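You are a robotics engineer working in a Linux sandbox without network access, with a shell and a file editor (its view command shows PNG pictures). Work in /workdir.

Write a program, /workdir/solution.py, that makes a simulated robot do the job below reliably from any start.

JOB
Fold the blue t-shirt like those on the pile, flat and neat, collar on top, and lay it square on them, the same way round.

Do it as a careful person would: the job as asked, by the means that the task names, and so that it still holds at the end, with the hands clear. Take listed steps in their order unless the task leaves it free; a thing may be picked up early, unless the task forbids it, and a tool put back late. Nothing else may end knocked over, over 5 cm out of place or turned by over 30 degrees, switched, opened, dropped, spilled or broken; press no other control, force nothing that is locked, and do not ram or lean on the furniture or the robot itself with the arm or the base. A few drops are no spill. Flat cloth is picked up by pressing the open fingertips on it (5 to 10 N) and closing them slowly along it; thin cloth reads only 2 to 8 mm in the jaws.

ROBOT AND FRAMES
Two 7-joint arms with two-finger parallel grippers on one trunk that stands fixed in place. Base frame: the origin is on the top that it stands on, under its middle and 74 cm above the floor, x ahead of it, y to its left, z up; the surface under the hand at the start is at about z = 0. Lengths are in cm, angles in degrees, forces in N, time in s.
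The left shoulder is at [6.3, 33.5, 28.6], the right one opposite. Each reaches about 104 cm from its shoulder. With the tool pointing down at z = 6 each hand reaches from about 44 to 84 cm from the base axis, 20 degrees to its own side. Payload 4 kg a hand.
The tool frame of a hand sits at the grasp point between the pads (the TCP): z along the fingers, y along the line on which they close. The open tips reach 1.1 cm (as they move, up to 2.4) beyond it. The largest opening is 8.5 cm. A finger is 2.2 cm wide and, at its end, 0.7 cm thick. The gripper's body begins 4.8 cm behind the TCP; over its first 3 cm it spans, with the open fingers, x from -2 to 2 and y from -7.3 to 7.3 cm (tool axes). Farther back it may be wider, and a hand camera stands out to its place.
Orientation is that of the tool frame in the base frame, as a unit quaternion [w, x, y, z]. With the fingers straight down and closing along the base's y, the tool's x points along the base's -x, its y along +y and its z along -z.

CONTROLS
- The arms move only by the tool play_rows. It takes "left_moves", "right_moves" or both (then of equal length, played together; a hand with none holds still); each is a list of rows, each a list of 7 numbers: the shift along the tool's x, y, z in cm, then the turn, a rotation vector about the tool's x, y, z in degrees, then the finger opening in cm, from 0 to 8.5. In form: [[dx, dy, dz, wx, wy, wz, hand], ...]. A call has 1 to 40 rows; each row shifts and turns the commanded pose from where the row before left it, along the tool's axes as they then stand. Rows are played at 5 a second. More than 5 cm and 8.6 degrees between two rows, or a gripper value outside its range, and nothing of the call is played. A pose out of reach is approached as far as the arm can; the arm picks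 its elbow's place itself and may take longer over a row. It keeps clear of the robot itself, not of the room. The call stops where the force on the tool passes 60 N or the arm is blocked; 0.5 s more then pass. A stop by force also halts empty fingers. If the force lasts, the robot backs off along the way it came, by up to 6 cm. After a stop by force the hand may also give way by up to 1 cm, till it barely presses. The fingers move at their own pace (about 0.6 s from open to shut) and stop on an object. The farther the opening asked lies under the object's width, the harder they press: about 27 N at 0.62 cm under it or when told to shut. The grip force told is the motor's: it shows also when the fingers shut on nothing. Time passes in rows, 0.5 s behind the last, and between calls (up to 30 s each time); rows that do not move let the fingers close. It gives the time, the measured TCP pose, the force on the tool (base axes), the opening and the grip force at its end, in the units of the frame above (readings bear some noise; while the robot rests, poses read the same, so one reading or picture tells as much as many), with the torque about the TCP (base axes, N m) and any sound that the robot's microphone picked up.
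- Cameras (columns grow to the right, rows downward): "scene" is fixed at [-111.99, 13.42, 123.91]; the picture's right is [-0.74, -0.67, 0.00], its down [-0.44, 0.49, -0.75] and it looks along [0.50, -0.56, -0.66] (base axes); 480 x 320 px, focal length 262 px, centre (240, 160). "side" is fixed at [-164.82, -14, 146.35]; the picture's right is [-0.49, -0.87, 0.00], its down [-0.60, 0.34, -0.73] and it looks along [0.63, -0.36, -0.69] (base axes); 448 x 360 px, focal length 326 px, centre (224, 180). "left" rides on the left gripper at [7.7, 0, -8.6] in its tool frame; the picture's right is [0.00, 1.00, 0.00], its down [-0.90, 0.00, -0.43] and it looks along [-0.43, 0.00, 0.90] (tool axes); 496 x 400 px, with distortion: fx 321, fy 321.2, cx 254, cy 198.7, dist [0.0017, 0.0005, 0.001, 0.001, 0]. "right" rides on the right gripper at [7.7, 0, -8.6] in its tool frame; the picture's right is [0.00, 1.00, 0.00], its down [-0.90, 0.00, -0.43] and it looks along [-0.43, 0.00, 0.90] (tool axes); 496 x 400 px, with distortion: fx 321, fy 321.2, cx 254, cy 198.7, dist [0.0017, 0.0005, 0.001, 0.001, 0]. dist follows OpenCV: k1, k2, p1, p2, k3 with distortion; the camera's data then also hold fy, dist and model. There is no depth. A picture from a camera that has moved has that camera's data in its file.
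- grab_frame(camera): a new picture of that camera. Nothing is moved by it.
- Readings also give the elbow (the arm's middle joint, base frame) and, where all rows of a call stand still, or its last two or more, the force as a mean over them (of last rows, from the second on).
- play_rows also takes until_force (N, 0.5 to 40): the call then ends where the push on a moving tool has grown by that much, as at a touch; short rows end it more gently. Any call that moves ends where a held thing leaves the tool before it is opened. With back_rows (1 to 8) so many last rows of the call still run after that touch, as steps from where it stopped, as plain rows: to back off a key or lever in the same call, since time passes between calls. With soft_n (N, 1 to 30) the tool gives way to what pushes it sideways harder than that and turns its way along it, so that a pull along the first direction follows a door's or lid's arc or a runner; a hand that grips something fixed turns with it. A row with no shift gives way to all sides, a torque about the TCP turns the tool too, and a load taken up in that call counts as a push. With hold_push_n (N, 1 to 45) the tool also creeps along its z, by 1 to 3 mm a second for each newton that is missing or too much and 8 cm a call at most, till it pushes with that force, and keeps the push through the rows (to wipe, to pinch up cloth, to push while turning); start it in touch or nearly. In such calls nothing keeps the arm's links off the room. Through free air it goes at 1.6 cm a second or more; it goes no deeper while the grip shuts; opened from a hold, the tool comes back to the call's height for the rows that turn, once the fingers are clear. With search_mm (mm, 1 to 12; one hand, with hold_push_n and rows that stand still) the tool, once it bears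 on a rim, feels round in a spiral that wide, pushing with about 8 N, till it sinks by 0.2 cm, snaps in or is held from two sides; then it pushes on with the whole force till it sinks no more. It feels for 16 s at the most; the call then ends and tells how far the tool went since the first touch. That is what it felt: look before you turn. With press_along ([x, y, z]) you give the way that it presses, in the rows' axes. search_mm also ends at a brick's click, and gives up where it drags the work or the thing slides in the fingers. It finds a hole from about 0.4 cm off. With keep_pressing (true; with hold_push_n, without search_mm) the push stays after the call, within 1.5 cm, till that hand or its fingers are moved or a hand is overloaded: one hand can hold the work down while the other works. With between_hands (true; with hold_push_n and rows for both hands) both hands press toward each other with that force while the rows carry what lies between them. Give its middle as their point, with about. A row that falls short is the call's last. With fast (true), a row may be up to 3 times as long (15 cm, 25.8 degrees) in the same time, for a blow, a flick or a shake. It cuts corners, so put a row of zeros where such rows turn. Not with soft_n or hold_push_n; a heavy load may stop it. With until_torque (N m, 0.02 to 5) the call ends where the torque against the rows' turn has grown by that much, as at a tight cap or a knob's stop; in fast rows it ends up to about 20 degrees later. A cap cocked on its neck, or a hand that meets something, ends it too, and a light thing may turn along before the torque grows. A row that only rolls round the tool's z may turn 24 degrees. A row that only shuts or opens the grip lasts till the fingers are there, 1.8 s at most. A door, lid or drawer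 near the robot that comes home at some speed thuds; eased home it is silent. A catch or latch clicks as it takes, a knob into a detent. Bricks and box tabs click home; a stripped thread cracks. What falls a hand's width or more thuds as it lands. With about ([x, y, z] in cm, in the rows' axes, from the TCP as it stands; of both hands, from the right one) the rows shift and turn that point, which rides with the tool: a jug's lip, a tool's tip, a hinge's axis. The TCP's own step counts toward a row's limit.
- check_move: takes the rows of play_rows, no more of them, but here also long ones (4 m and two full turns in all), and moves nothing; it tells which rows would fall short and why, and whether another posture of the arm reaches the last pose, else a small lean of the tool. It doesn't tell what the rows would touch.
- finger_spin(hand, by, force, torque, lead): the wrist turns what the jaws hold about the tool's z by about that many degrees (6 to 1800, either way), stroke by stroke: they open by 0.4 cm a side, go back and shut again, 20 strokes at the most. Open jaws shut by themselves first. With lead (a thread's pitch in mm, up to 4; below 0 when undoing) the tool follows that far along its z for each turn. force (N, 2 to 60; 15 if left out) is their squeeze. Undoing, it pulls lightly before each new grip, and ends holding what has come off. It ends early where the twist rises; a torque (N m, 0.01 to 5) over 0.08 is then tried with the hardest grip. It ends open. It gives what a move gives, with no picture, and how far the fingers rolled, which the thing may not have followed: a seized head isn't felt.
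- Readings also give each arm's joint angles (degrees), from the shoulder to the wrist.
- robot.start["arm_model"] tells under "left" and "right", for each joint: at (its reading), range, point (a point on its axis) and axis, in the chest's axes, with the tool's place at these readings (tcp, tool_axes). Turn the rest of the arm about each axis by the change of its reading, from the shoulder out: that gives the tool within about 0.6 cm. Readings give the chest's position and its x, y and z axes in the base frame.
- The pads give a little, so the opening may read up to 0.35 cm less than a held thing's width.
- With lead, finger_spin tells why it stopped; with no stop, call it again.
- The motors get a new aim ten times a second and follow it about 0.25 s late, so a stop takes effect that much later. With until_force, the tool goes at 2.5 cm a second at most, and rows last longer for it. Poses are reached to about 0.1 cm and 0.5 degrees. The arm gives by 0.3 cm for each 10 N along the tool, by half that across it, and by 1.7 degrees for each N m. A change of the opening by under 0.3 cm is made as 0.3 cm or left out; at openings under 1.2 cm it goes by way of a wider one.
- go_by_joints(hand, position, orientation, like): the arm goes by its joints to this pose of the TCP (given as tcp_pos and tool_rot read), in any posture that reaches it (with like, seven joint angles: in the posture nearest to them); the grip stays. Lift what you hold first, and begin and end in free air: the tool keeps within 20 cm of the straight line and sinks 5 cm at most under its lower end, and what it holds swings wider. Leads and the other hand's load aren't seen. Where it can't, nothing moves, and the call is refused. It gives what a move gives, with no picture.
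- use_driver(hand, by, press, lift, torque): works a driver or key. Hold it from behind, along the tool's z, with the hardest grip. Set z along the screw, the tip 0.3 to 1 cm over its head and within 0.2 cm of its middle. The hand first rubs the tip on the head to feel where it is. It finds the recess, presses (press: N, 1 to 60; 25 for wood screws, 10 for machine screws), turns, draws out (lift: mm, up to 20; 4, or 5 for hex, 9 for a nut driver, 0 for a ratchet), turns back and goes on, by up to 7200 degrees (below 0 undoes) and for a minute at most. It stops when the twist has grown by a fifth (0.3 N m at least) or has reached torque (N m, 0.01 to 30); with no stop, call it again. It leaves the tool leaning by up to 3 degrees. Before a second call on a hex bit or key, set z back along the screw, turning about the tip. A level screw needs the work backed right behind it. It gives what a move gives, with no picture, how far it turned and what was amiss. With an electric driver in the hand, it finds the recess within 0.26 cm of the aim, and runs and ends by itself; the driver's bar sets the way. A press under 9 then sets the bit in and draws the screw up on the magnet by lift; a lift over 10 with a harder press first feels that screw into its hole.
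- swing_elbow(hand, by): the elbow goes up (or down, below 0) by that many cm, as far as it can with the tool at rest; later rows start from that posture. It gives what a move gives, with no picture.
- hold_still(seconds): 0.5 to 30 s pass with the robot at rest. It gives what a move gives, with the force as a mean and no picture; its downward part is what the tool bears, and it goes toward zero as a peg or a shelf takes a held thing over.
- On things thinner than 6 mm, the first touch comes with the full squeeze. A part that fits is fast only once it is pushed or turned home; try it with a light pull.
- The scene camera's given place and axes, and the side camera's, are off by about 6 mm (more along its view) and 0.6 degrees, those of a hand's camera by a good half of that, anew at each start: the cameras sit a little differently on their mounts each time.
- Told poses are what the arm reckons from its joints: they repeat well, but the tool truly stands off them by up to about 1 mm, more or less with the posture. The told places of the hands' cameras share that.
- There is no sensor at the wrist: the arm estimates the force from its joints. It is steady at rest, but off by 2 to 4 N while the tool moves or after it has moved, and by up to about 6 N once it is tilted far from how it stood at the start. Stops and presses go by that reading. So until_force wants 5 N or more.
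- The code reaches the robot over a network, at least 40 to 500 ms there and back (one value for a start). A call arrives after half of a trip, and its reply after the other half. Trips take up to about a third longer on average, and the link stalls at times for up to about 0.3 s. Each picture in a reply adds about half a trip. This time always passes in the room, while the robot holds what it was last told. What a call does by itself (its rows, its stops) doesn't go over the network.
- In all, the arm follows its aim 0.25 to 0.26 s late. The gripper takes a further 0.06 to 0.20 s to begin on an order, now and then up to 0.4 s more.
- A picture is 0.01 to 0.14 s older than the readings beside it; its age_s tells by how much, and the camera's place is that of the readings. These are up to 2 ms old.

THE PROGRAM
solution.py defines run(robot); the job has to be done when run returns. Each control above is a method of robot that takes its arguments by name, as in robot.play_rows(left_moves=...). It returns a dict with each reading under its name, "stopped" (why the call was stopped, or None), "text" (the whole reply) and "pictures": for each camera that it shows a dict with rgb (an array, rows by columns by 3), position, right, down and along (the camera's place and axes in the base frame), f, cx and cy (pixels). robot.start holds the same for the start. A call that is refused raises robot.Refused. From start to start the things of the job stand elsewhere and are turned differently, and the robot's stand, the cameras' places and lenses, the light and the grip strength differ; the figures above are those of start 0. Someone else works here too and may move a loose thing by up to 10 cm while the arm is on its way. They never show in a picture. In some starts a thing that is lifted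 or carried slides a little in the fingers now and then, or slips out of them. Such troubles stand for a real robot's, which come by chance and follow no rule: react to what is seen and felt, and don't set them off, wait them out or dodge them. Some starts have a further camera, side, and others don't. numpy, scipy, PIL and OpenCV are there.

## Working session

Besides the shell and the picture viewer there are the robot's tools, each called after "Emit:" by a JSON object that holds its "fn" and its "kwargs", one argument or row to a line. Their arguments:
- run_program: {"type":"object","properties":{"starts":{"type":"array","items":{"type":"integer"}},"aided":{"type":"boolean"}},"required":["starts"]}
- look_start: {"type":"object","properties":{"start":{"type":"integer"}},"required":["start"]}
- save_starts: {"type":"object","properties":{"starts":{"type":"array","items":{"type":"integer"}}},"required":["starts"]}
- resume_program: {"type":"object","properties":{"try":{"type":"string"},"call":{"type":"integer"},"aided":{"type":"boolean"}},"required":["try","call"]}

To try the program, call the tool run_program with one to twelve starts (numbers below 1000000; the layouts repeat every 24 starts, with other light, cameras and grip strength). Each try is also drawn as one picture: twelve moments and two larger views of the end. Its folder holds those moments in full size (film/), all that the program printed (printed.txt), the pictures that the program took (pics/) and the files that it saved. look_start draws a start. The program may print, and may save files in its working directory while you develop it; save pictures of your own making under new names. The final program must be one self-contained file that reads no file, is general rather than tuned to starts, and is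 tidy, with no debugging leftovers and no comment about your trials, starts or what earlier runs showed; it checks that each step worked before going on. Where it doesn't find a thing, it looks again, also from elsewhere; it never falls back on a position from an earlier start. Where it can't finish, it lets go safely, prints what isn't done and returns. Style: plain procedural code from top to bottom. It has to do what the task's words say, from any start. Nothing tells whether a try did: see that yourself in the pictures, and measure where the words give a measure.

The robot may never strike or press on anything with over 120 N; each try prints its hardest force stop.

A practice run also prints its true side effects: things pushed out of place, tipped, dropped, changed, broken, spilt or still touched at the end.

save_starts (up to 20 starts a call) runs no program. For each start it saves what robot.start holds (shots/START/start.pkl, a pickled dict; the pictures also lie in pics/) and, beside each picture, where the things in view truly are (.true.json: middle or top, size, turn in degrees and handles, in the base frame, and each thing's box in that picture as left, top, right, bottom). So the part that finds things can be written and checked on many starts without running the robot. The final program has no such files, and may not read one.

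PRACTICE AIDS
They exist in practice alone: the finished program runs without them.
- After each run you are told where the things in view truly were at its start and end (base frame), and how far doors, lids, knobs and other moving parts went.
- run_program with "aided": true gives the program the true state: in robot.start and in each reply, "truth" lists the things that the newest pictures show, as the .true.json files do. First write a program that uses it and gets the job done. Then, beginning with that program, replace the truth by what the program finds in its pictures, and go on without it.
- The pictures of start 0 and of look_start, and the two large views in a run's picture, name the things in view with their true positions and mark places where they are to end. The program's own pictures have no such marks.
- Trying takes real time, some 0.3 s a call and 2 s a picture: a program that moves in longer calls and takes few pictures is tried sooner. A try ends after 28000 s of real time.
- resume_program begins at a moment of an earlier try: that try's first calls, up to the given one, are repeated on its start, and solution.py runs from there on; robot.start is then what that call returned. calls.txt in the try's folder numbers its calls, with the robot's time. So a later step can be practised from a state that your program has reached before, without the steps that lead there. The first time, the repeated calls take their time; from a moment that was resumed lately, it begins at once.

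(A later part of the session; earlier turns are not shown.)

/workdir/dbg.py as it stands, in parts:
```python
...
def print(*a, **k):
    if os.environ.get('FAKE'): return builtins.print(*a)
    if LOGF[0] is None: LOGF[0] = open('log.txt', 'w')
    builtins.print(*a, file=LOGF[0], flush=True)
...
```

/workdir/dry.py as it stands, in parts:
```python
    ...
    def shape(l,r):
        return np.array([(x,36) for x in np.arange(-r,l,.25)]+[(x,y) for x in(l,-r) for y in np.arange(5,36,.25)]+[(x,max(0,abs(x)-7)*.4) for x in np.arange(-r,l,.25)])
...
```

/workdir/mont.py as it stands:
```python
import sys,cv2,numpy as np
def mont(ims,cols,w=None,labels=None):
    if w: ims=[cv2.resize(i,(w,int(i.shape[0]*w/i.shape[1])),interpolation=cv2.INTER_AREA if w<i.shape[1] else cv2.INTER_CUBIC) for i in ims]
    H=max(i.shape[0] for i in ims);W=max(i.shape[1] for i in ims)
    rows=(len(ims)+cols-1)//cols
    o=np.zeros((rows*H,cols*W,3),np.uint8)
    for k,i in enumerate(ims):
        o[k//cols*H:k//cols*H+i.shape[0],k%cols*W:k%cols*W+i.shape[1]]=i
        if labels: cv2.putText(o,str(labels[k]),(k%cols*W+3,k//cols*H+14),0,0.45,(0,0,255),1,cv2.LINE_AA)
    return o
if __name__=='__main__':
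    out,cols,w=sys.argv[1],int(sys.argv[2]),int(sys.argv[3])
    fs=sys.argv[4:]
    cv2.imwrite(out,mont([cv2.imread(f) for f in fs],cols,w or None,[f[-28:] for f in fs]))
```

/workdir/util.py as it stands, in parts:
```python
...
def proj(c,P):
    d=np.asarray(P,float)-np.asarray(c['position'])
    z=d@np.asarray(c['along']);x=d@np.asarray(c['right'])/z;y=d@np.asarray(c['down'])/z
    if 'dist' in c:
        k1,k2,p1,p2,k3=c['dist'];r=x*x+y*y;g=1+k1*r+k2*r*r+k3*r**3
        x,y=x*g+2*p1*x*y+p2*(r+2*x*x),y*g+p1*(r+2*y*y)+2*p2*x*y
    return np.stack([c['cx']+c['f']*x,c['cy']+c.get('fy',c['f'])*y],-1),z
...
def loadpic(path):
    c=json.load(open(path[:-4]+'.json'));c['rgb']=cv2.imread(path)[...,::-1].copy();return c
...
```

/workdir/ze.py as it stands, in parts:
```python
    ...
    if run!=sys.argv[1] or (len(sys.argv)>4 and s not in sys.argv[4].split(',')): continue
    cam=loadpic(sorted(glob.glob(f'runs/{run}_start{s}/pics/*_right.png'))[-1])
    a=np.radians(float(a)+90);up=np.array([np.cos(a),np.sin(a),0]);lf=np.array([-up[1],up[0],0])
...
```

Emit:
{"fn": "run_program", "kwargs": {
  "starts": [62016,62017,62018,62019,62020,62021,62022,62023,62024,62025,62026,62027]
}}

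```text
start 62016: the program ran to its end; ended at 237 s after 79 calls; force stops 0; side effects: none; picture: runs/068_start62016/film.png
truly, at the start (base frame, cm): blue t-shirt middle [32.8, -20.2, 3.3], its own corners (two of the hem, then the upper outer ends) [[40.0, -40.8, 0.2], [12.1, -16.6, 0.2], [34.7, -7.3, 0.1], [42.3, -17.0, 0.1]], the middle of its top edge [35.7, -17.9, 7.3], 25% lying open; folded blue t-shirt middle [53.4, -58.2, 2.9], turned -44.0 degrees; folded blue t-shirt middle [54.3, -56.6, 0.9], turned -46.0 degrees
truly, at the end (base frame, cm): blue t-shirt middle [52.0, -59.7, 4.9], its own corners (two of the hem, then the upper outer ends) [[56.0, -46.6, 4.5], [60.9, -53.7, 4.3], [51.6, -53.7, 4.0], [58.0, -57.8, 5.0]], the middle of its top edge [65.9, -46.2, 4.1], 31% lying open; folded blue t-shirt middle [52.8, -58.9, 2.9], turned -44.0 degrees; folded blue t-shirt middle [53.6, -57.4, 0.9], turned -45.0 degrees

start 62017: the program ran to its end; ended at 260 s after 102 calls; force stops 0; side effects: none; picture: runs/068_start62017/film.png
truly, at the start (base frame, cm): blue t-shirt middle [29.4, -17.0, 3.3], its own corners (two of the hem, then the upper outer ends) [[14.9, -33.3, 0.2], [22.5, 2.8, 0.2], [41.6, -12.4, 0.1], [36.8, -23.8, 0.1]], the middle of its top edge [32.8, -18.4, 7.3], 25% lying open; folded blue t-shirt middle [19.8, -57.8, 2.9], turned -93.0 degrees; folded blue t-shirt middle [21.5, -57.9, 0.9], turned -96.0 degrees; yellow plug middle [29.2, -86.0, 0.6], turned -90.0 degrees; yellow plug middle [29.2, -91.2, 0.6], turned -90.0 degrees
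truly, at the end (base frame, cm): blue t-shirt middle [17.9, -56.5, 5.0], its own corners (two of the hem, then the upper outer ends) [[29.2, -52.0, 4.9], [29.8, -59.4, 4.2], [24.2, -51.6, 4.0], [22.5, -59.9, 4.9]], the middle of its top edge [35.8, -57.1, 4.1], 30% lying open; folded blue t-shirt middle [19.4, -56.1, 2.9], turned -94.0 degrees; folded blue t-shirt middle [20.7, -55.7, 0.9], turned -94.0 degrees

start 62018: the program ran to its end; ended at 229 s after 82 calls; force stops 0; side effects: none; picture: runs/068_start62018/film.png
truly, at the start (base frame, cm): blue t-shirt middle [38.8, -23.8, 3.3], its own corners (two of the hem, then the upper outer ends) [[45.1, -44.6, 0.2], [18.3, -19.2, 0.2], [41.3, -11.0, 0.1], [48.4, -21.0, 0.1]], the middle of its top edge [41.8, -21.6, 7.3], 25% lying open; folded blue t-shirt middle [55.9, -61.8, 2.9], turned -46.0 degrees; folded blue t-shirt middle [56.9, -60.5, 0.9], turned -49.0 degrees
truly, at the end (base frame, cm): blue t-shirt middle [54.6, -63.4, 5.0], its own corners (two of the hem, then the upper outer ends) [[62.1, -50.6, 4.1], [63.5, -56.1, 4.1], [56.2, -58.0, 4.2], [62.5, -61.3, 5.5]], the middle of its top edge [67.5, -51.1, 4.1], 29% lying open; folded blue t-shirt middle [55.2, -62.6, 2.9], turned -45.0 degrees; folded blue t-shirt middle [56.3, -61.0, 0.9], turned -46.0 degrees

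start 62019: the program ran to its end; ended at 279 s after 93 calls; force stops 0; side effects: none; picture: runs/068_start62019/film.png
truly, at the start (base frame, cm): blue t-shirt middle [30.5, -18.6, 3.3], its own corners (two of the hem, then the upper outer ends) [[19.4, -37.3, 0.2], [20.0, -0.4, 0.2], [41.6, -11.8, 0.1], [39.1, -23.8, 0.1]], the middle of its top edge [34.2, -19.4, 7.3], 25% lying open; folded blue t-shirt middle [16.7, -58.9, 2.9], turned -89.0 degrees; folded blue t-shirt middle [18.4, -58.4, 0.9], turned -91.0 degrees
truly, at the end (base frame, cm): blue t-shirt middle [14.7, -57.5, 4.9], its own corners (two of the hem, then the upper outer ends) [[28.1, -52.6, 4.8], [25.2, -60.1, 4.4], [19.9, -52.2, 4.0], [20.7, -61.1, 4.9]], the middle of its top edge [33.7, -56.8, 4.3], 31% lying open; folded blue t-shirt middle [16.3, -57.4, 2.9], turned -89.0 degrees; folded blue t-shirt middle [17.7, -56.5, 0.9], turned -90.0 degrees

start 62020: the program ran to its end; ended at 232 s after 85 calls; force stops 0; side effects: none; picture: runs/068_start62020/film.png
truly, at the start (base frame, cm): blue t-shirt middle [40.6, -24.0, 3.3], its own corners (two of the hem, then the upper outer ends) [[46.4, -45.0, 0.2], [20.2, -19.0, 0.2], [43.3, -11.3, 0.1], [50.3, -21.4, 0.1]], the middle of its top edge [43.6, -21.8, 7.3], 25% lying open; folded blue t-shirt middle [57.7, -60.8, 2.9], turned -42.0 degrees; folded blue t-shirt middle [58.3, -59.2, 0.9], turned -45.0 degrees
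truly, at the end (base frame, cm): blue t-shirt middle [56.9, -62.9, 4.9], its own corners (two of the hem, then the upper outer ends) [[62.6, -50.9, 4.1], [65.0, -55.6, 4.2], [55.5, -55.5, 4.0], [64.1, -61.0, 4.8]], the middle of its top edge [69.7, -49.1, 4.1], 29% lying open; folded blue t-shirt middle [57.5, -61.6, 2.9], turned -43.0 degrees; folded blue t-shirt middle [58.3, -59.9, 0.9], turned -43.0 degrees

start 62021: the program ran to its end; ended at 223 s after 81 calls; force stops 0; side effects: none; picture: runs/068_start62021/film.png
truly, at the start (base frame, cm): blue t-shirt middle [36.2, -25.6, 3.3], its own corners (two of the hem, then the upper outer ends) [[36.2, -47.4, 0.2], [17.9, -15.3, 0.2], [42.3, -14.1, 0.1], [46.3, -25.8, 0.1]], the middle of its top edge [39.7, -24.4, 7.3], 25% lying open; folded blue t-shirt middle [56.8, -60.3, 2.9], turned -48.0 degrees; folded blue t-shirt middle [58.0, -59.1, 0.9], turned -50.0 degrees
truly, at the end (base frame, cm): blue t-shirt middle [55.4, -61.1, 5.0], its own corners (two of the hem, then the upper outer ends) [[60.2, -49.4, 4.4], [64.4, -54.3, 4.4], [56.5, -54.2, 4.0], [63.1, -60.0, 4.9]], the middle of its top edge [69.3, -47.5, 4.1], 31% lying open; folded blue t-shirt middle [55.9, -60.6, 2.9], turned -47.0 degrees; folded blue t-shirt middle [57.2, -59.2, 0.9], turned -48.0 degrees

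start 62022: the program ran to its end; ended at 255 s after 81 calls; force stops 0; side effects: none; picture: runs/068_start62022/film.png
truly, at the start (base frame, cm): blue t-shirt middle [34.7, -17.3, 3.3], its own corners (two of the hem, then the upper outer ends) [[42.3, -37.7, 0.2], [13.9, -14.2, 0.2], [36.3, -4.4, 0.1], [44.1, -13.9, 0.1]], the middle of its top edge [37.5, -14.9, 7.3], 25% lying open; folded blue t-shirt middle [53.4, -58.2, 2.9], turned -44.0 degrees; folded blue t-shirt middle [54.3, -56.6, 0.9], turned -46.0 degrees
truly, at the end (base frame, cm): blue t-shirt middle [51.9, -59.8, 4.9], its own corners (two of the hem, then the upper outer ends) [[59.0, -49.0, 4.1], [62.1, -53.8, 4.4], [51.0, -52.8, 4.0], [60.5, -57.5, 4.9]], the middle of its top edge [65.7, -46.5, 4.1], 29% lying open; folded blue t-shirt middle [52.7, -58.9, 2.9], turned -44.0 degrees; folded blue t-shirt middle [53.7, -57.3, 0.9], turned -45.0 degrees

start 62023: the program ran to its end; ended at 196 s after 68 calls; force stops 0; side effects: none; picture: runs/068_start62023/film.png
truly, at the start (base frame, cm): blue t-shirt middle [17.1, -7.5, 3.3], its own corners (two of the hem, then the upper outer ends) [[25.9, -27.4, 0.2], [-3.8, -5.5, 0.2], [18.0, 5.5, 0.1], [26.3, -3.5, 0.1]], the middle of its top edge [19.8, -4.9, 7.3], 24% lying open; folded blue t-shirt middle [38.0, -44.7, 2.9], turned -44.0 degrees; folded blue t-shirt middle [38.9, -43.2, 0.9], turned -47.0 degrees; yellow plug middle [67.3, -54.3, 0.6], turned -45.0 degrees; yellow lead middle [60.8, -64.5, 0.2]; yellow plug middle [71.0, -58.0, 0.6], turned -45.0 degrees
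truly, at the end (base frame, cm): blue t-shirt middle [37.1, -45.3, 5.0], its own corners (two of the hem, then the upper outer ends) [[42.3, -33.8, 4.5], [46.6, -39.1, 4.5], [38.3, -37.3, 4.0], [45.0, -43.6, 5.0]], the middle of its top edge [47.2, -37.9, 5.1], 28% lying open; folded blue t-shirt middle [38.0, -44.7, 2.9], turned -44.0 degrees

start 62024: the program ran to its end; ended at 245 s after 93 calls; force stops 0; side effects: none; picture: runs/068_start62024/film.png
truly, at the start (base frame, cm): blue t-shirt middle [27.9, -13.8, 3.3], its own corners (two of the hem, then the upper outer ends) [[18.3, -33.3, 0.2], [16.0, 3.5, 0.2], [38.4, -6.1, 0.1], [36.8, -18.3, 0.1]], the middle of its top edge [31.6, -14.2, 7.3], 25% lying open; folded blue t-shirt middle [16.1, -59.0, 2.9], turned -89.0 degrees; folded blue t-shirt middle [17.8, -58.5, 0.9], turned -91.0 degrees
truly, at the end (base frame, cm): blue t-shirt middle [14.2, -57.4, 4.9], its own corners (two of the hem, then the upper outer ends) [[27.0, -51.9, 4.4], [24.1, -57.8, 4.6], [19.7, -50.3, 4.0], [20.8, -60.4, 5.1]], the middle of its top edge [33.6, -57.1, 4.2], 30% lying open; folded blue t-shirt middle [15.2, -57.6, 2.9], turned -89.0 degrees; folded blue t-shirt middle [16.9, -57.9, 0.9], turned -90.0 degrees

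start 62025: the program ran to its end; ended at 237 s after 83 calls; force stops 0; side effects: none; picture: runs/068_start62025/film.png
truly, at the start (base frame, cm): blue t-shirt middle [36.0, -23.1, 3.3], its own corners (two of the hem, then the upper outer ends) [[41.5, -44.2, 0.2], [15.7, -17.7, 0.2], [39.0, -10.4, 0.1], [45.7, -20.7, 0.1]], the middle of its top edge [39.1, -21.0, 7.3], 25% lying open; folded blue t-shirt middle [57.9, -60.2, 2.9], turned -44.0 degrees; folded blue t-shirt middle [58.7, -58.6, 0.9], turned -46.0 degrees
truly, at the end (base frame, cm): blue t-shirt middle [55.4, -62.5, 4.9], its own corners (two of the hem, then the upper outer ends) [[56.2, -52.0, 5.8], [64.2, -57.9, 4.4], [55.8, -57.3, 4.7], [60.5, -55.1, 5.1]], the middle of its top edge [67.6, -48.9, 4.1], 30% lying open; folded blue t-shirt middle [57.0, -60.9, 2.9], turned -43.0 degrees; folded blue t-shirt middle [57.8, -59.2, 0.9], turned -44.0 degrees

start 62026: the program ran to its end; ended at 250 s after 92 calls; force stops 0; side effects: none; picture: runs/068_start62026/film.png
truly, at the start (base frame, cm): blue t-shirt middle [28.7, -14.5, 3.3], its own corners (two of the hem, then the upper outer ends) [[19.0, -34.0, 0.2], [16.9, 2.9, 0.2], [39.3, -6.9, 0.1], [37.6, -19.1, 0.1]], the middle of its top edge [32.4, -15.0, 7.3], 25% lying open; folded blue t-shirt middle [17.7, -59.1, 2.9], turned -90.0 degrees; folded blue t-shirt middle [19.4, -58.8, 0.9], turned -93.0 degrees
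truly, at the end (base frame, cm): blue t-shirt middle [15.5, -58.4, 5.0], its own corners (two of the hem, then the upper outer ends) [[29.3, -54.8, 4.1], [28.3, -63.3, 4.1], [21.5, -54.2, 4.0], [21.9, -61.5, 4.8]], the middle of its top edge [33.9, -59.4, 4.1], 30% lying open; folded blue t-shirt middle [16.8, -57.8, 2.9], turned -92.0 degrees; folded blue t-shirt middle [18.4, -56.6, 0.9], turned -92.0 degrees

start 62027: the program ran to its end; ended at 228 s after 83 calls; force stops 0; side effects: none; picture: runs/068_start62027/film.png
truly, at the start (base frame, cm): blue t-shirt middle [33.5, -23.7, 3.3], its own corners (two of the hem, then the upper outer ends) [[37.1, -45.1, 0.2], [13.7, -16.6, 0.2], [37.5, -11.3, 0.1], [43.4, -22.1, 0.1]], the middle of its top edge [36.7, -21.8, 7.3], 25% lying open; folded blue t-shirt middle [57.2, -54.5, 2.9], turned -43.0 degrees; folded blue t-shirt middle [57.9, -52.9, 0.9], turned -45.0 degrees
truly, at the end (base frame, cm): blue t-shirt middle [55.4, -56.1, 4.9], its own corners (two of the hem, then the upper outer ends) [[60.1, -42.6, 4.3], [62.9, -50.1, 4.6], [56.2, -48.6, 4.0], [63.4, -55.5, 5.0]], the middle of its top edge [68.0, -41.4, 4.1], 30% lying open; folded blue t-shirt middle [56.4, -55.0, 2.9], turned -42.0 degrees; folded blue t-shirt middle [57.3, -53.6, 0.9], turned -44.0 degrees
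```

```bash
cd /workdir && cat >> ends.txt <<'E'
068 62016 52.8 -58.9 -44
068 62017 19.4 -56.1 -94
068 62018 55.2 -62.6 -45
068 62019 16.3 -57.4 -89
068 62020 57.5 -61.6 -43
068 62021 55.9 -60.6 -47
068 62022 52.7 -58.9 -44
068 62023 38.0 -44.7 -44
068 62024 15.2 -57.6 -89
068 62025 57.0 -60.9 -43
068 62026 16.8 -57.8 -92
068 62027 56.4 -55.0 -42
E
python3 ze.py 068 6 6; cat runs/068_*/printed.txt
```

```text
62016 outline beyond the pile: left 0.5 right 1.4 collar 1.1 fold -0.9 | size 30.5 x 37.3
62017 outline beyond the pile: left 1.4 right 1.0 collar -0.1 fold -0.1 | size 31.0 x 37.0
62018 outline beyond the pile: left 0.0 right 0.2 collar -0.3 fold -1.3 | size 28.8 x 35.7
62019 outline beyond the pile: left 1.2 right 0.2 collar 0.4 fold 0.6 | size 30.0 x 38.2
62020 outline beyond the pile: left -0.6 right 1.0 collar 0.1 fold -0.4 | size 29.0 x 36.8
62021 outline beyond the pile: left 0.7 right 0.2 collar 2.1 fold -0.4 | size 29.5 x 38.8
62022 outline beyond the pile: left 0.2 right -0.1 collar 0.4 fold -0.3 | size 28.7 x 37.3
62023 outline beyond the pile: left 0.5 right -0.3 collar -1.3 fold -0.3 | size 28.8 x 35.7
62024 outline beyond the pile: left 0.7 right -0.3 collar 0.4 fold 0.1 | size 29.0 x 37.7
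62025 outline beyond the pile: left 0.9 right 0.5 collar -1.3 fold 1.7 | size 30.0 x 37.7
62026 outline beyond the pile: left 0.2 right 1.0 collar -0.4 fold -0.1 | size 29.8 x 36.7
62027 outline beyond the pile: left 0.5 right 0.0 collar 0.7 fold 0.1 | size 29.2 x 38.0
```

View /workdir/v/a.png

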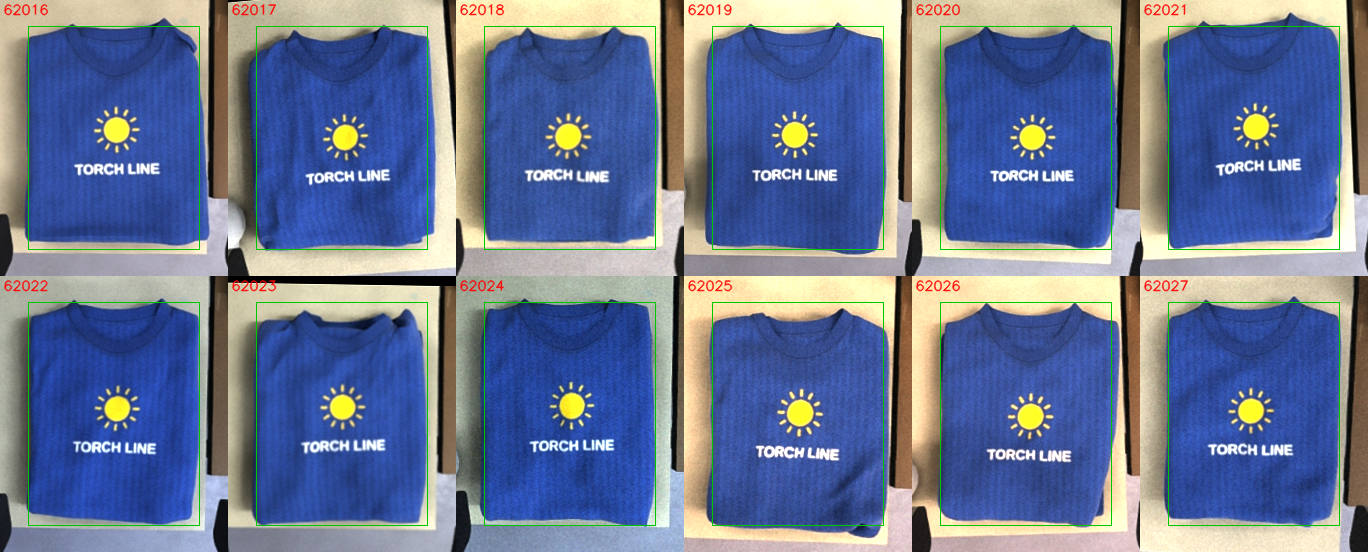

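```bash
cd /workdir && python3 ze.py 068 3 11 62023,62025,62017 >/dev/null; cp v/a.png v/b.png; python3 mont.py v/a.png 3 520 $(ls runs/068_start62023/pics/*_{left,right}.png | sort | tail -n 4 | grep -v "$(ls runs/068_start62023/pics/*_right.png | sort | tail -n 2 | head -n 1)"); python3 - <<'E'
import cv2,numpy as np
a,b=cv2.imread('/workdir/v/a.png'),cv2.imread('/workdir/v/b.png')
W=max(a.shape[1],b.shape[1]);p=lambda i:np.pad(i,((0,0),(0,W-i.shape[1]),(0,0)))
cv2.imwrite('/workdir/v/a.png',np.vstack([p(b),p(a)]))
E
```

```text
(no output)
```

View /workdir/v/a.png

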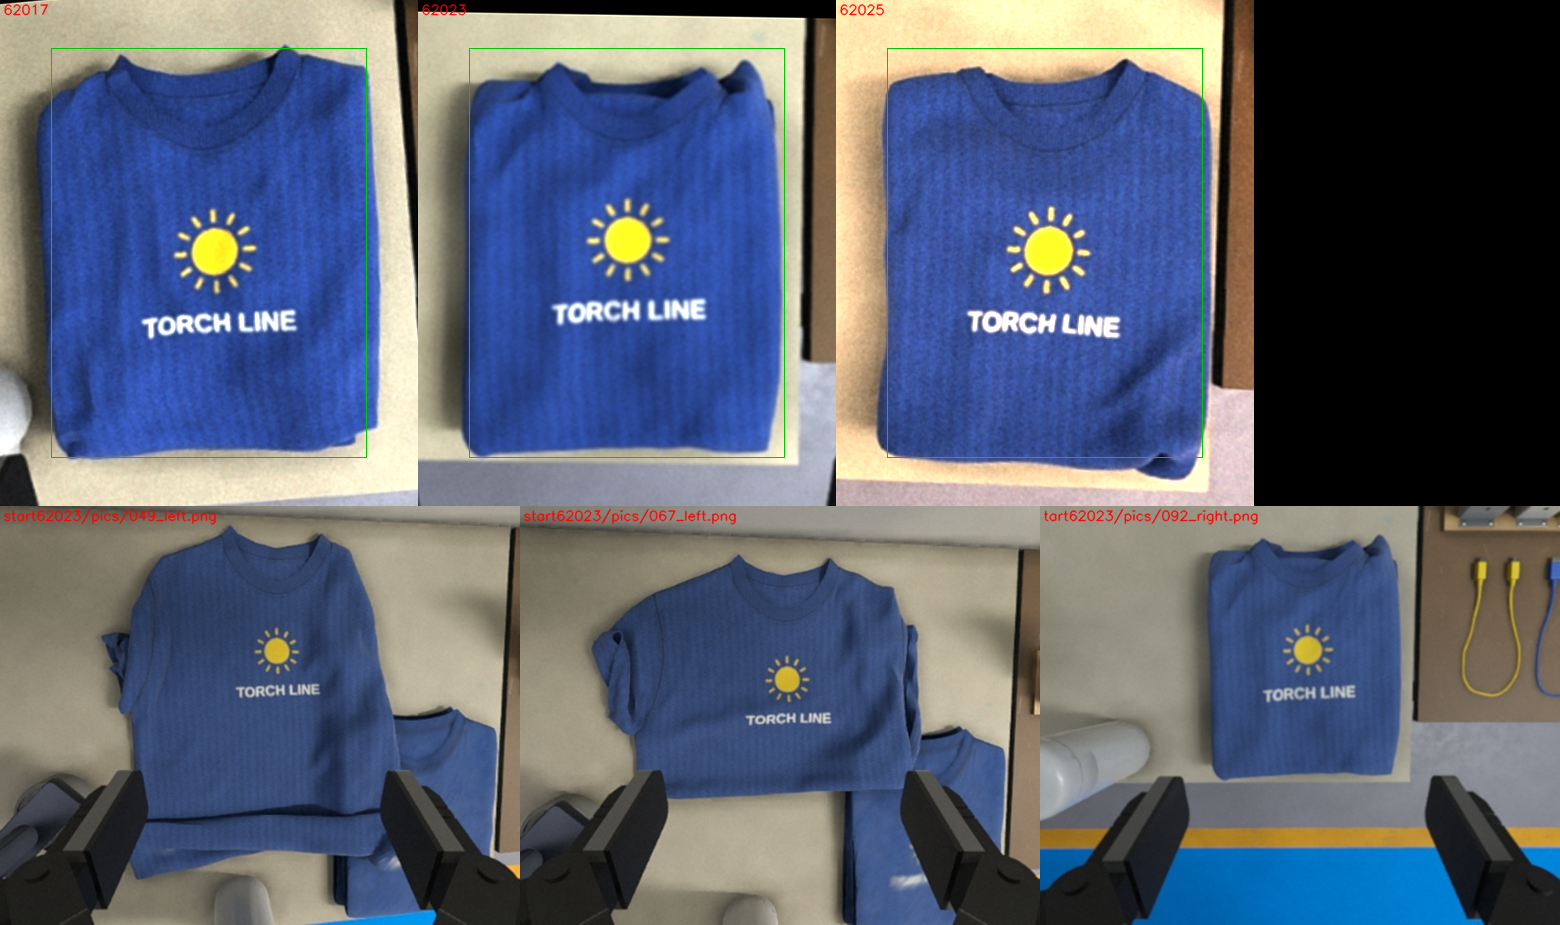

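```bash
cd /workdir && cat > pk.py <<'E'
import sys,glob,pickle;from util import *
k=8;rows=[];ims={}
for l in open('ends.txt'):
    run,s,x,y,a=l.split()
    if run not in sys.argv[1:] or s in('50017','61027'): continue
    cam=loadpic(sorted(glob.glob(f'runs/{run}_start{s}/pics/*_right.png'))[-1])
    a=np.radians(float(a)+90);up=np.array([np.cos(a),np.sin(a),0]);lf=np.array([-up[1],up[0],0])
    X,Y=np.meshgrid(np.arange(19,-19,-1/k),np.arange(23,-23,-1/k))
    P=np.array([float(x),float(y),5.0])+X[...,None]*lf+Y[...,None]*up
    uv=proj(cam,P)[0].astype(np.float32)
    im=cv2.remap(np.ascontiguousarray(cam['rgb'][...,::-1]),uv[...,0],uv[...,1],cv2.INTER_CUBIC).astype(np.float32)
    m=cv2.morphologyEx((im[...,0]>im[...,2]*1.25+3).astype(np.uint8),cv2.MORPH_OPEN,np.ones((3,3)))
    c=max(cv2.findContours(m,cv2.RETR_EXTERNAL,cv2.CHAIN_APPROX_NONE)[0],key=cv2.contourArea)[:,0]
    xs,ys=X[c[:,1],c[:,0]],Y[c[:,1],c[:,0]]
    b=(ys<-10)&(xs>-3)&(xs<11);p=np.polyfit(xs[b],ys[b],1)
    r=(ys<-10)&(xs<-3);poke=(np.polyval(p,xs[r])-ys[r]).max()
    e=(xs<-8)&(ys>-8)&(ys<12);q=np.polyfit(ys[e],xs[e],1);r=(xs<-8)&(ys<-8);side=(np.polyval(q,ys[r])-xs[r]).max()
    rows.append((round(poke,1),round(side,1),int(s),int(s)%24,round(np.degrees(p[0]),1)))
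    bb=np.median(im[m>0][:,0]);ims[int(s)]=np.clip(255*(np.clip(im,0,999)/bb*0.72)**1.5,0,255).astype(np.uint8)[26*k:,17*k:]
A=[1,3,8,10,15,17,20,21]
rows.sort()
for n,g in (('A',[r for r in rows if r[3] in A]),('B',[r for r in rows if r[3] not in A])): print(n,len(g),[r[0] for r in g].__repr__().replace('np.float64',''),'\n side',sorted(float(r[1]) for r in g)[-8:])
cv2.imwrite('v/a.png',mont([ims[r[2]] for r in rows],12,130,[f'{r[2]} {r[0]}' for r in rows]))
pickle.dump(rows,open('pk.pkl','wb'))
E
python3 pk.py 046 047 048 053 057 058 068 | tr -d '()'
```

```text
A 26 [-0.5, -0.2, 0.1, 0.2, 0.2, 0.2, 0.3, 0.4, 0.5, 0.5, 0.6, 0.6, 0.7, 0.8, 0.8, 0.8, 0.9, 0.9, 1.1, 1.2, 1.2, 1.3, 1.3, 1.4, 1.7, 1.7] 
 side [-0.1, -0.1, -0.0, 0.2, 0.2, 0.3, 0.4, 1.0]
B 56 [-0.2, -0.1, -0.1, -0.1, -0.1, -0.1, 0.0, -0.0, 0.0, 0.1, 0.1, 0.1, 0.3, 0.3, 0.3, 0.3, 0.4, 0.4, 0.4, 0.4, 0.4, 0.5, 0.5, 0.5, 0.5, 0.5, 0.5, 0.5, 0.6, 0.6, 0.6, 0.6, 0.6, 0.7, 0.7, 0.7, 0.7, 0.8, 0.8, 0.8, 0.8, 0.8, 0.9, 0.9, 0.9, 0.9, 1.0, 1.0, 1.0, 1.1, 1.2, 1.2, 1.2, 1.4, 1.4, 1.6] 
 side [-0.0, 0.1, 0.1, 0.1, 0.2, 0.3, 0.6, 0.7]
```

View /workdir/v/a.png

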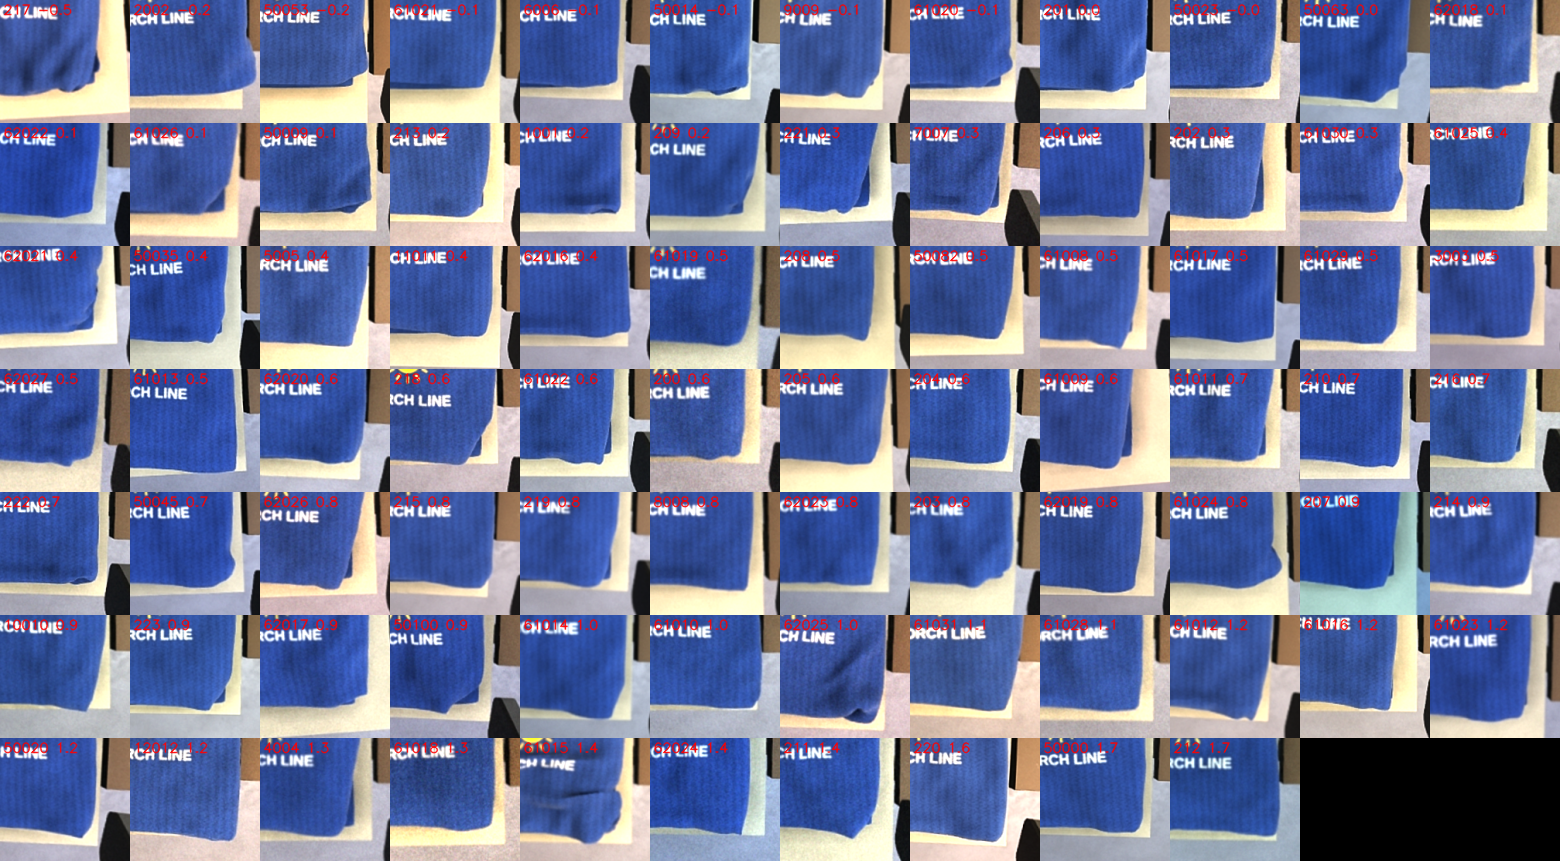

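Emit:
{"fn": "run_program", "kwargs": {
  "starts": [62028,62029,62030,62031,62032,62033,62034,62035,62036,62037,62038,62039]
}}

```text
start 62028: the program ran to its end; ended at 213 s after 77 calls; force stops 0; side effects: none; picture: runs/069_start62028/film.png
truly, at the start (base frame, cm): blue t-shirt middle [32.8, -20.7, 3.3], its own corners (two of the hem, then the upper outer ends) [[39.4, -41.4, 0.2], [12.3, -16.4, 0.2], [35.1, -7.8, 0.1], [42.4, -17.7, 0.1]], the middle of its top edge [35.8, -18.4, 7.3], 25% lying open; folded blue t-shirt middle [53.4, -58.2, 2.9], turned -44.0 degrees; folded blue t-shirt middle [54.3, -56.6, 0.9], turned -46.0 degrees
truly, at the end (base frame, cm): blue t-shirt middle [53.3, -60.0, 4.9], its own corners (two of the hem, then the upper outer ends) [[58.9, -44.1, 4.4], [63.5, -54.1, 4.4], [52.7, -53.2, 4.0], [61.0, -57.3, 4.9]], the middle of its top edge [65.0, -46.9, 4.2], 29% lying open; folded blue t-shirt middle [53.4, -59.0, 2.9], turned -44.0 degrees; folded blue t-shirt middle [54.2, -57.5, 0.9], turned -45.0 degrees

start 62029: the program ran to its end; ended at 219 s after 82 calls; force stops 0; side effects: none; picture: runs/069_start62029/film.png
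truly, at the start (base frame, cm): blue t-shirt middle [33.7, -20.2, 3.3], its own corners (two of the hem, then the upper outer ends) [[38.4, -41.5, 0.2], [13.6, -14.1, 0.2], [37.1, -7.6, 0.1], [43.5, -18.2, 0.1]], the middle of its top edge [36.9, -18.2, 7.3], 25% lying open; folded blue t-shirt middle [57.5, -53.9, 2.9], turned -45.0 degrees; folded blue t-shirt middle [58.5, -52.5, 0.9], turned -48.0 degrees
truly, at the end (base frame, cm): blue t-shirt middle [55.5, -54.7, 4.9], its own corners (two of the hem, then the upper outer ends) [[60.9, -41.2, 5.0], [62.2, -49.2, 4.5], [56.4, -46.6, 4.0], [60.8, -54.3, 5.5]], the middle of its top edge [68.8, -40.1, 4.1], 31% lying open; folded blue t-shirt middle [56.3, -53.7, 2.9], turned -46.0 degrees; folded blue t-shirt middle [57.6, -52.5, 0.9], turned -47.0 degrees

start 62030: the program ran to its end; ended at 228 s after 83 calls; force stops 0; side effects: none; picture: runs/069_start62030/film.png
truly, at the start (base frame, cm): blue t-shirt middle [33.4, -23.3, 3.3], its own corners (two of the hem, then the upper outer ends) [[38.6, -44.4, 0.2], [13.1, -17.7, 0.2], [36.5, -10.6, 0.1], [43.1, -20.9, 0.1]], the middle of its top edge [36.5, -21.2, 7.3], 25% lying open; folded blue t-shirt middle [54.2, -57.0, 2.9], turned -46.0 degrees; folded blue t-shirt middle [55.2, -55.6, 0.9], turned -48.0 degrees
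truly, at the end (base frame, cm): blue t-shirt middle [52.9, -58.2, 4.9], its own corners (two of the hem, then the upper outer ends) [[58.1, -45.5, 4.4], [59.7, -52.5, 4.5], [55.0, -50.5, 4.0], [59.6, -55.9, 5.9]], the middle of its top edge [66.9, -45.7, 4.1], 30% lying open; folded blue t-shirt middle [53.6, -57.6, 2.9], turned -45.0 degrees; folded blue t-shirt middle [54.7, -56.0, 0.9], turned -46.0 degrees

start 62031: the program ran to its end; ended at 243 s after 95 calls; force stops 0; side effects: none; picture: runs/069_start62031/film.png
truly, at the start (base frame, cm): blue t-shirt middle [30.3, -16.8, 3.3], its own corners (two of the hem, then the upper outer ends) [[21.8, -36.8, 0.2], [17.6, -0.1, 0.2], [40.5, -8.6, 0.1], [39.5, -20.8, 0.1]], the middle of its top edge [34.1, -17.0, 7.3], 25% lying open; folded blue t-shirt middle [23.4, -59.0, 2.9], turned -88.0 degrees; folded blue t-shirt middle [25.0, -58.3, 0.9], turned -90.0 degrees
truly, at the end (base frame, cm): blue t-shirt middle [20.4, -58.8, 5.0], its own corners (two of the hem, then the upper outer ends) [[32.5, -51.7, 4.8], [30.7, -57.3, 4.3], [25.9, -51.0, 4.0], [25.8, -61.4, 4.8]], the middle of its top edge [39.5, -58.1, 4.1], 30% lying open; folded blue t-shirt middle [22.0, -58.1, 2.9], turned -87.0 degrees; folded blue t-shirt middle [23.4, -56.9, 0.9], turned -89.0 degrees

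start 62032: the program ran to its end; ended at 251 s after 88 calls; force stops 0; side effects: none; picture: runs/069_start62032/film.png
truly, at the start (base frame, cm): blue t-shirt middle [33.8, -20.1, 3.3], its own corners (two of the hem, then the upper outer ends) [[37.7, -41.5, 0.2], [14.0, -13.2, 0.2], [37.8, -7.6, 0.1], [43.7, -18.4, 0.1]], the middle of its top edge [37.1, -18.2, 7.3], 25% lying open; folded blue t-shirt middle [59.1, -51.7, 2.9], turned -47.0 degrees; folded blue t-shirt middle [60.2, -50.5, 0.9], turned -49.0 degrees
truly, at the end (base frame, cm): blue t-shirt middle [57.2, -52.6, 4.9], its own corners (two of the hem, then the upper outer ends) [[62.8, -39.8, 5.0], [65.4, -47.2, 4.4], [57.1, -47.0, 4.0], [64.4, -47.9, 4.8]], the middle of its top edge [71.0, -39.3, 4.1], 31% lying open; folded blue t-shirt middle [57.9, -51.8, 2.9], turned -45.0 degrees; folded blue t-shirt middle [59.4, -50.5, 0.9], turned -47.0 degrees

start 62033: the program ran to its end; ended at 81 s after 39 calls; force stops 0; side effects: none; picture: runs/069_start62033/film.png
truly, at the start (base frame, cm): blue t-shirt middle [26.2, -13.7, 3.3], its own corners (two of the hem, then the upper outer ends) [[17.3, -33.6, 0.2], [13.6, 3.1, 0.2], [36.4, -5.6, 0.1], [35.3, -17.9, 0.1]], the middle of its top edge [29.9, -14.0, 7.3], 25% lying open; folded blue t-shirt middle [18.3, -58.6, 2.9], turned -89.0 degrees; folded blue t-shirt middle [20.0, -58.2, 0.9], turned -92.0 degrees
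truly, at the end (base frame, cm): blue t-shirt middle [33.0, -10.6, 3.7], its own corners (two of the hem, then the upper outer ends) [[42.8, -4.2, 5.6], [11.9, 1.8, 0.2], [36.3, -5.6, 0.1], [37.2, -17.9, 0.1]], the middle of its top edge [38.4, -7.4, 4.8], 15% lying open
A move was stopped in row 17 (left hand): the held thing left the tool; the commanded pose is now the measured one
The job is not done: the hem's corners were not found

start 62034: the program ran to its end; ended at 219 s after 78 calls; force stops 0; side effects: none; picture: runs/069_start62034/film.png
truly, at the start (base frame, cm): blue t-shirt middle [33.8, -20.2, 3.3], its own corners (two of the hem, then the upper outer ends) [[39.6, -41.2, 0.2], [13.4, -15.1, 0.2], [36.6, -7.5, 0.1], [43.5, -17.6, 0.1]], the middle of its top edge [36.9, -18.1, 7.3], 25% lying open; folded blue t-shirt middle [54.4, -56.6, 2.9], turned -45.0 degrees; folded blue t-shirt middle [55.3, -55.1, 0.9], turned -48.0 degrees
truly, at the end (base frame, cm): blue t-shirt middle [53.6, -58.0, 4.9], its own corners (two of the hem, then the upper outer ends) [[56.4, -42.9, 4.9], [61.5, -51.6, 4.7], [55.4, -51.0, 4.0], [60.7, -56.0, 4.9]], the middle of its top edge [66.8, -44.6, 4.1], 31% lying open; folded blue t-shirt middle [53.9, -57.1, 2.9], turned -45.0 degrees; folded blue t-shirt middle [54.9, -55.6, 0.9], turned -46.0 degrees

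start 62035: the program ran to its end; ended at 238 s after 85 calls; force stops 0; side effects: none; picture: runs/069_start62035/film.png
truly, at the start (base frame, cm): blue t-shirt middle [31.8, -23.2, 3.3], its own corners (two of the hem, then the upper outer ends) [[37.6, -44.2, 0.2], [11.5, -18.0, 0.2], [34.7, -10.5, 0.1], [41.6, -20.6, 0.1]], the middle of its top edge [34.9, -21.1, 7.3], 25% lying open; folded blue t-shirt middle [56.0, -54.7, 2.9], turned -45.0 degrees; folded blue t-shirt middle [56.9, -53.3, 0.9], turned -48.0 degrees; yellow lead middle [75.0, -78.6, 0.2]
truly, at the end (base frame, cm): blue t-shirt middle [54.0, -55.6, 4.9], its own corners (two of the hem, then the upper outer ends) [[55.7, -42.4, 5.6], [62.9, -49.1, 4.3], [56.0, -48.0, 4.0], [59.0, -51.3, 5.0]], the middle of its top edge [67.5, -42.1, 4.1], 31% lying open; folded blue t-shirt middle [55.0, -54.6, 2.9], turned -45.0 degrees; folded blue t-shirt middle [56.3, -53.3, 0.9], turned -46.0 degrees

start 62036: the program ran to its end; ended at 251 s after 93 calls; force stops 0; side effects: none; picture: runs/069_start62036/film.png
truly, at the start (base frame, cm): blue t-shirt middle [31.1, -18.5, 3.3], its own corners (two of the hem, then the upper outer ends) [[20.0, -37.2, 0.2], [20.6, -0.3, 0.2], [42.2, -11.7, 0.1], [39.7, -23.7, 0.1]], the middle of its top edge [34.8, -19.2, 7.3], 25% lying open; folded blue t-shirt middle [17.3, -59.6, 2.9], turned -89.0 degrees; folded blue t-shirt middle [19.0, -59.1, 0.9], turned -91.0 degrees
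truly, at the end (base frame, cm): blue t-shirt middle [15.7, -58.8, 4.9], its own corners (two of the hem, then the upper outer ends) [[26.7, -51.2, 4.4], [25.4, -57.8, 4.4], [21.5, -51.7, 4.0], [21.8, -61.1, 4.9]], the middle of its top edge [35.0, -59.0, 4.1], 30% lying open; folded blue t-shirt middle [17.0, -58.7, 2.9], turned -89.0 degrees; folded blue t-shirt middle [18.5, -57.6, 0.9], turned -90.0 degrees

start 62037: the program ran to its end; ended at 260 s after 94 calls; force stops 0; side effects: none; picture: runs/069_start62037/film.png
truly, at the start (base frame, cm): blue t-shirt middle [30.2, -16.4, 3.3], its own corners (two of the hem, then the upper outer ends) [[21.0, -36.1, 0.2], [17.9, 0.7, 0.2], [40.6, -8.6, 0.1], [39.2, -20.8, 0.1]], the middle of its top edge [33.9, -16.8, 7.3], 25% lying open; folded blue t-shirt middle [16.7, -58.9, 2.9], turned -89.0 degrees; folded blue t-shirt middle [18.4, -58.4, 0.9], turned -91.0 degrees; yellow plug middle [29.2, -86.0, 0.6], turned -90.0 degrees; yellow plug middle [29.2, -91.2, 0.6], turned -90.0 degrees
truly, at the end (base frame, cm): blue t-shirt middle [14.1, -58.6, 4.9], its own corners (two of the hem, then the upper outer ends) [[27.4, -52.7, 4.1], [25.3, -59.5, 4.4], [21.1, -52.6, 4.0], [19.4, -61.8, 4.9]], the middle of its top edge [32.8, -57.9, 4.1], 30% lying open; folded blue t-shirt middle [15.3, -58.4, 2.9], turned -90.0 degrees; folded blue t-shirt middle [16.8, -58.8, 0.9], turned -90.0 degrees

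start 62038: the program ran to its end; ended at 230 s after 83 calls; force stops 0; side effects: none; picture: runs/069_start62038/film.png
truly, at the start (base frame, cm): blue t-shirt middle [33.7, -20.2, 3.3], its own corners (two of the hem, then the upper outer ends) [[39.1, -41.3, 0.2], [13.4, -14.8, 0.2], [36.7, -7.5, 0.1], [43.4, -17.8, 0.1]], the middle of its top edge [36.8, -18.1, 7.3], 25% lying open; folded blue t-shirt middle [53.4, -58.2, 2.9], turned -44.0 degrees; folded blue t-shirt middle [54.3, -56.6, 0.9], turned -46.0 degrees
truly, at the end (base frame, cm): blue t-shirt middle [50.8, -60.8, 4.9], its own corners (two of the hem, then the upper outer ends) [[56.7, -48.4, 5.0], [55.1, -55.4, 4.6], [51.6, -54.5, 4.0], [58.6, -55.1, 4.6]], the middle of its top edge [65.5, -47.3, 4.1], 32% lying open; folded blue t-shirt middle [53.1, -58.5, 2.9], turned -45.0 degrees; folded blue t-shirt middle [53.9, -57.0, 0.9], turned -45.0 degrees

start 62039: the program ran to its end; ended at 214 s after 83 calls; force stops 0; side effects: none; picture: runs/069_start62039/film.png
truly, at the start (base frame, cm): blue t-shirt middle [33.5, -22.7, 3.3], its own corners (two of the hem, then the upper outer ends) [[36.6, -44.2, 0.2], [13.9, -15.2, 0.2], [37.8, -10.4, 0.1], [43.4, -21.4, 0.1]], the middle of its top edge [36.8, -21.0, 7.3], 25% lying open; folded blue t-shirt middle [53.4, -58.2, 2.9], turned -43.0 degrees; folded blue t-shirt middle [54.2, -56.6, 0.9], turned -45.0 degrees
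truly, at the end (base frame, cm): blue t-shirt middle [51.9, -58.5, 4.9], its own corners (two of the hem, then the upper outer ends) [[58.1, -45.4, 4.1], [59.7, -51.6, 4.3], [52.0, -51.2, 4.0], [58.9, -57.0, 4.9]], the middle of its top edge [64.7, -44.2, 4.1], 30% lying open; folded blue t-shirt middle [52.7, -58.5, 2.9], turned -43.0 degrees; folded blue t-shirt middle [53.4, -57.0, 0.9], turned -44.0 degrees
```

```bash
cd /workdir && md5sum solution.py sol_068.py && tail -5 ends.txt && cat ze.py && ls runs | tail -15 && wc -l solution.py job.py motion.py core.py
```

```text
87957593571118cdf1978e5a392e9f07  solution.py
87957593571118cdf1978e5a392e9f07  sol_068.py
068 62023 38.0 -44.7 -44
068 62024 15.2 -57.6 -89
068 62025 57.0 -60.9 -43
068 62026 16.8 -57.8 -92
068 62027 56.4 -55.0 -42
# ze.py RUN cols scale [starts]: last picture rectified in the true end frame of the pile's top shirt
import sys,glob;from util import *
k=float(sys.argv[3]);ims=[];names=[]
for l in open('ends.txt'):
    run,s,x,y,a=l.split()
    if run!=sys.argv[1] or (len(sys.argv)>4 and s not in sys.argv[4].split(',')): continue
    cam=loadpic(sorted(glob.glob(f'runs/{run}_start{s}/pics/*_right.png'))[-1])
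    a=np.radians(float(a)+90);up=np.array([np.cos(a),np.sin(a),0]);lf=np.array([-up[1],up[0],0])
    X,Y=np.meshgrid(np.arange(19,-19,-1/k),np.arange(23,-23,-1/k))
    P=np.array([float(x),float(y),5.0])+X[...,None]*lf+Y[...,None]*up
    uv=proj(cam,P)[0].astype(np.float32)
    im=cv2.remap(np.ascontiguousarray(cam['rgb'][...,::-1]),uv[...,0],uv[...,1],cv2.INTER_CUBIC).astype(np.float32)
    m=(im[...,0]>im[...,2]*1.25+3)
    m=cv2.morphologyEx(m.astype(np.uint8),cv2.MORPH_OPEN,np.ones((3,3)))
    c=max(cv2.findContours(m,cv2.RETR_EXTERNAL,cv2.CHAIN_APPROX_NONE)[0],key=cv2.contourArea)[:,0]
    xs,ys=X[c[:,1],c[:,0]],Y[c[:,1],c[:,0]]
    print(s,'outline beyond the pile: left %.1f right %.1f collar %.1f fold %.1f | size %.1f x %.1f'%(xs.max()-14.3,-xs.min()-14.3,ys.max()-18.6,-ys.min()-18.6,np.ptp(xs),np.ptp(ys)))
    b=np.median(im[m>0][:,0]);im=np.clip(255*(np.clip(im,0,999)/b*0.72)**1.5,0,255).astype(np.uint8)
    cv2.rectangle(im,(int((19-14.3)*k),int((23-18.6)*k)),(int((19+14.3)*k),int((23+18.6)*k)),(0,200,0));ims.append(im);names.append(s)
cv2.imwrite('v/a.png',mont(ims,int(sys.argv[2]),None,names))
068_start62025
068_start62026
068_start62027
069_start62028
069_start62029
069_start62030
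069_start62031
069_start62032
069_start62033
069_start62034
069_start62035
069_start62036
069_start62037
069_start62038
069_start62039
  1382 solution.py
   573 job.py
   521 motion.py
   323 core.py
  2799 total
```

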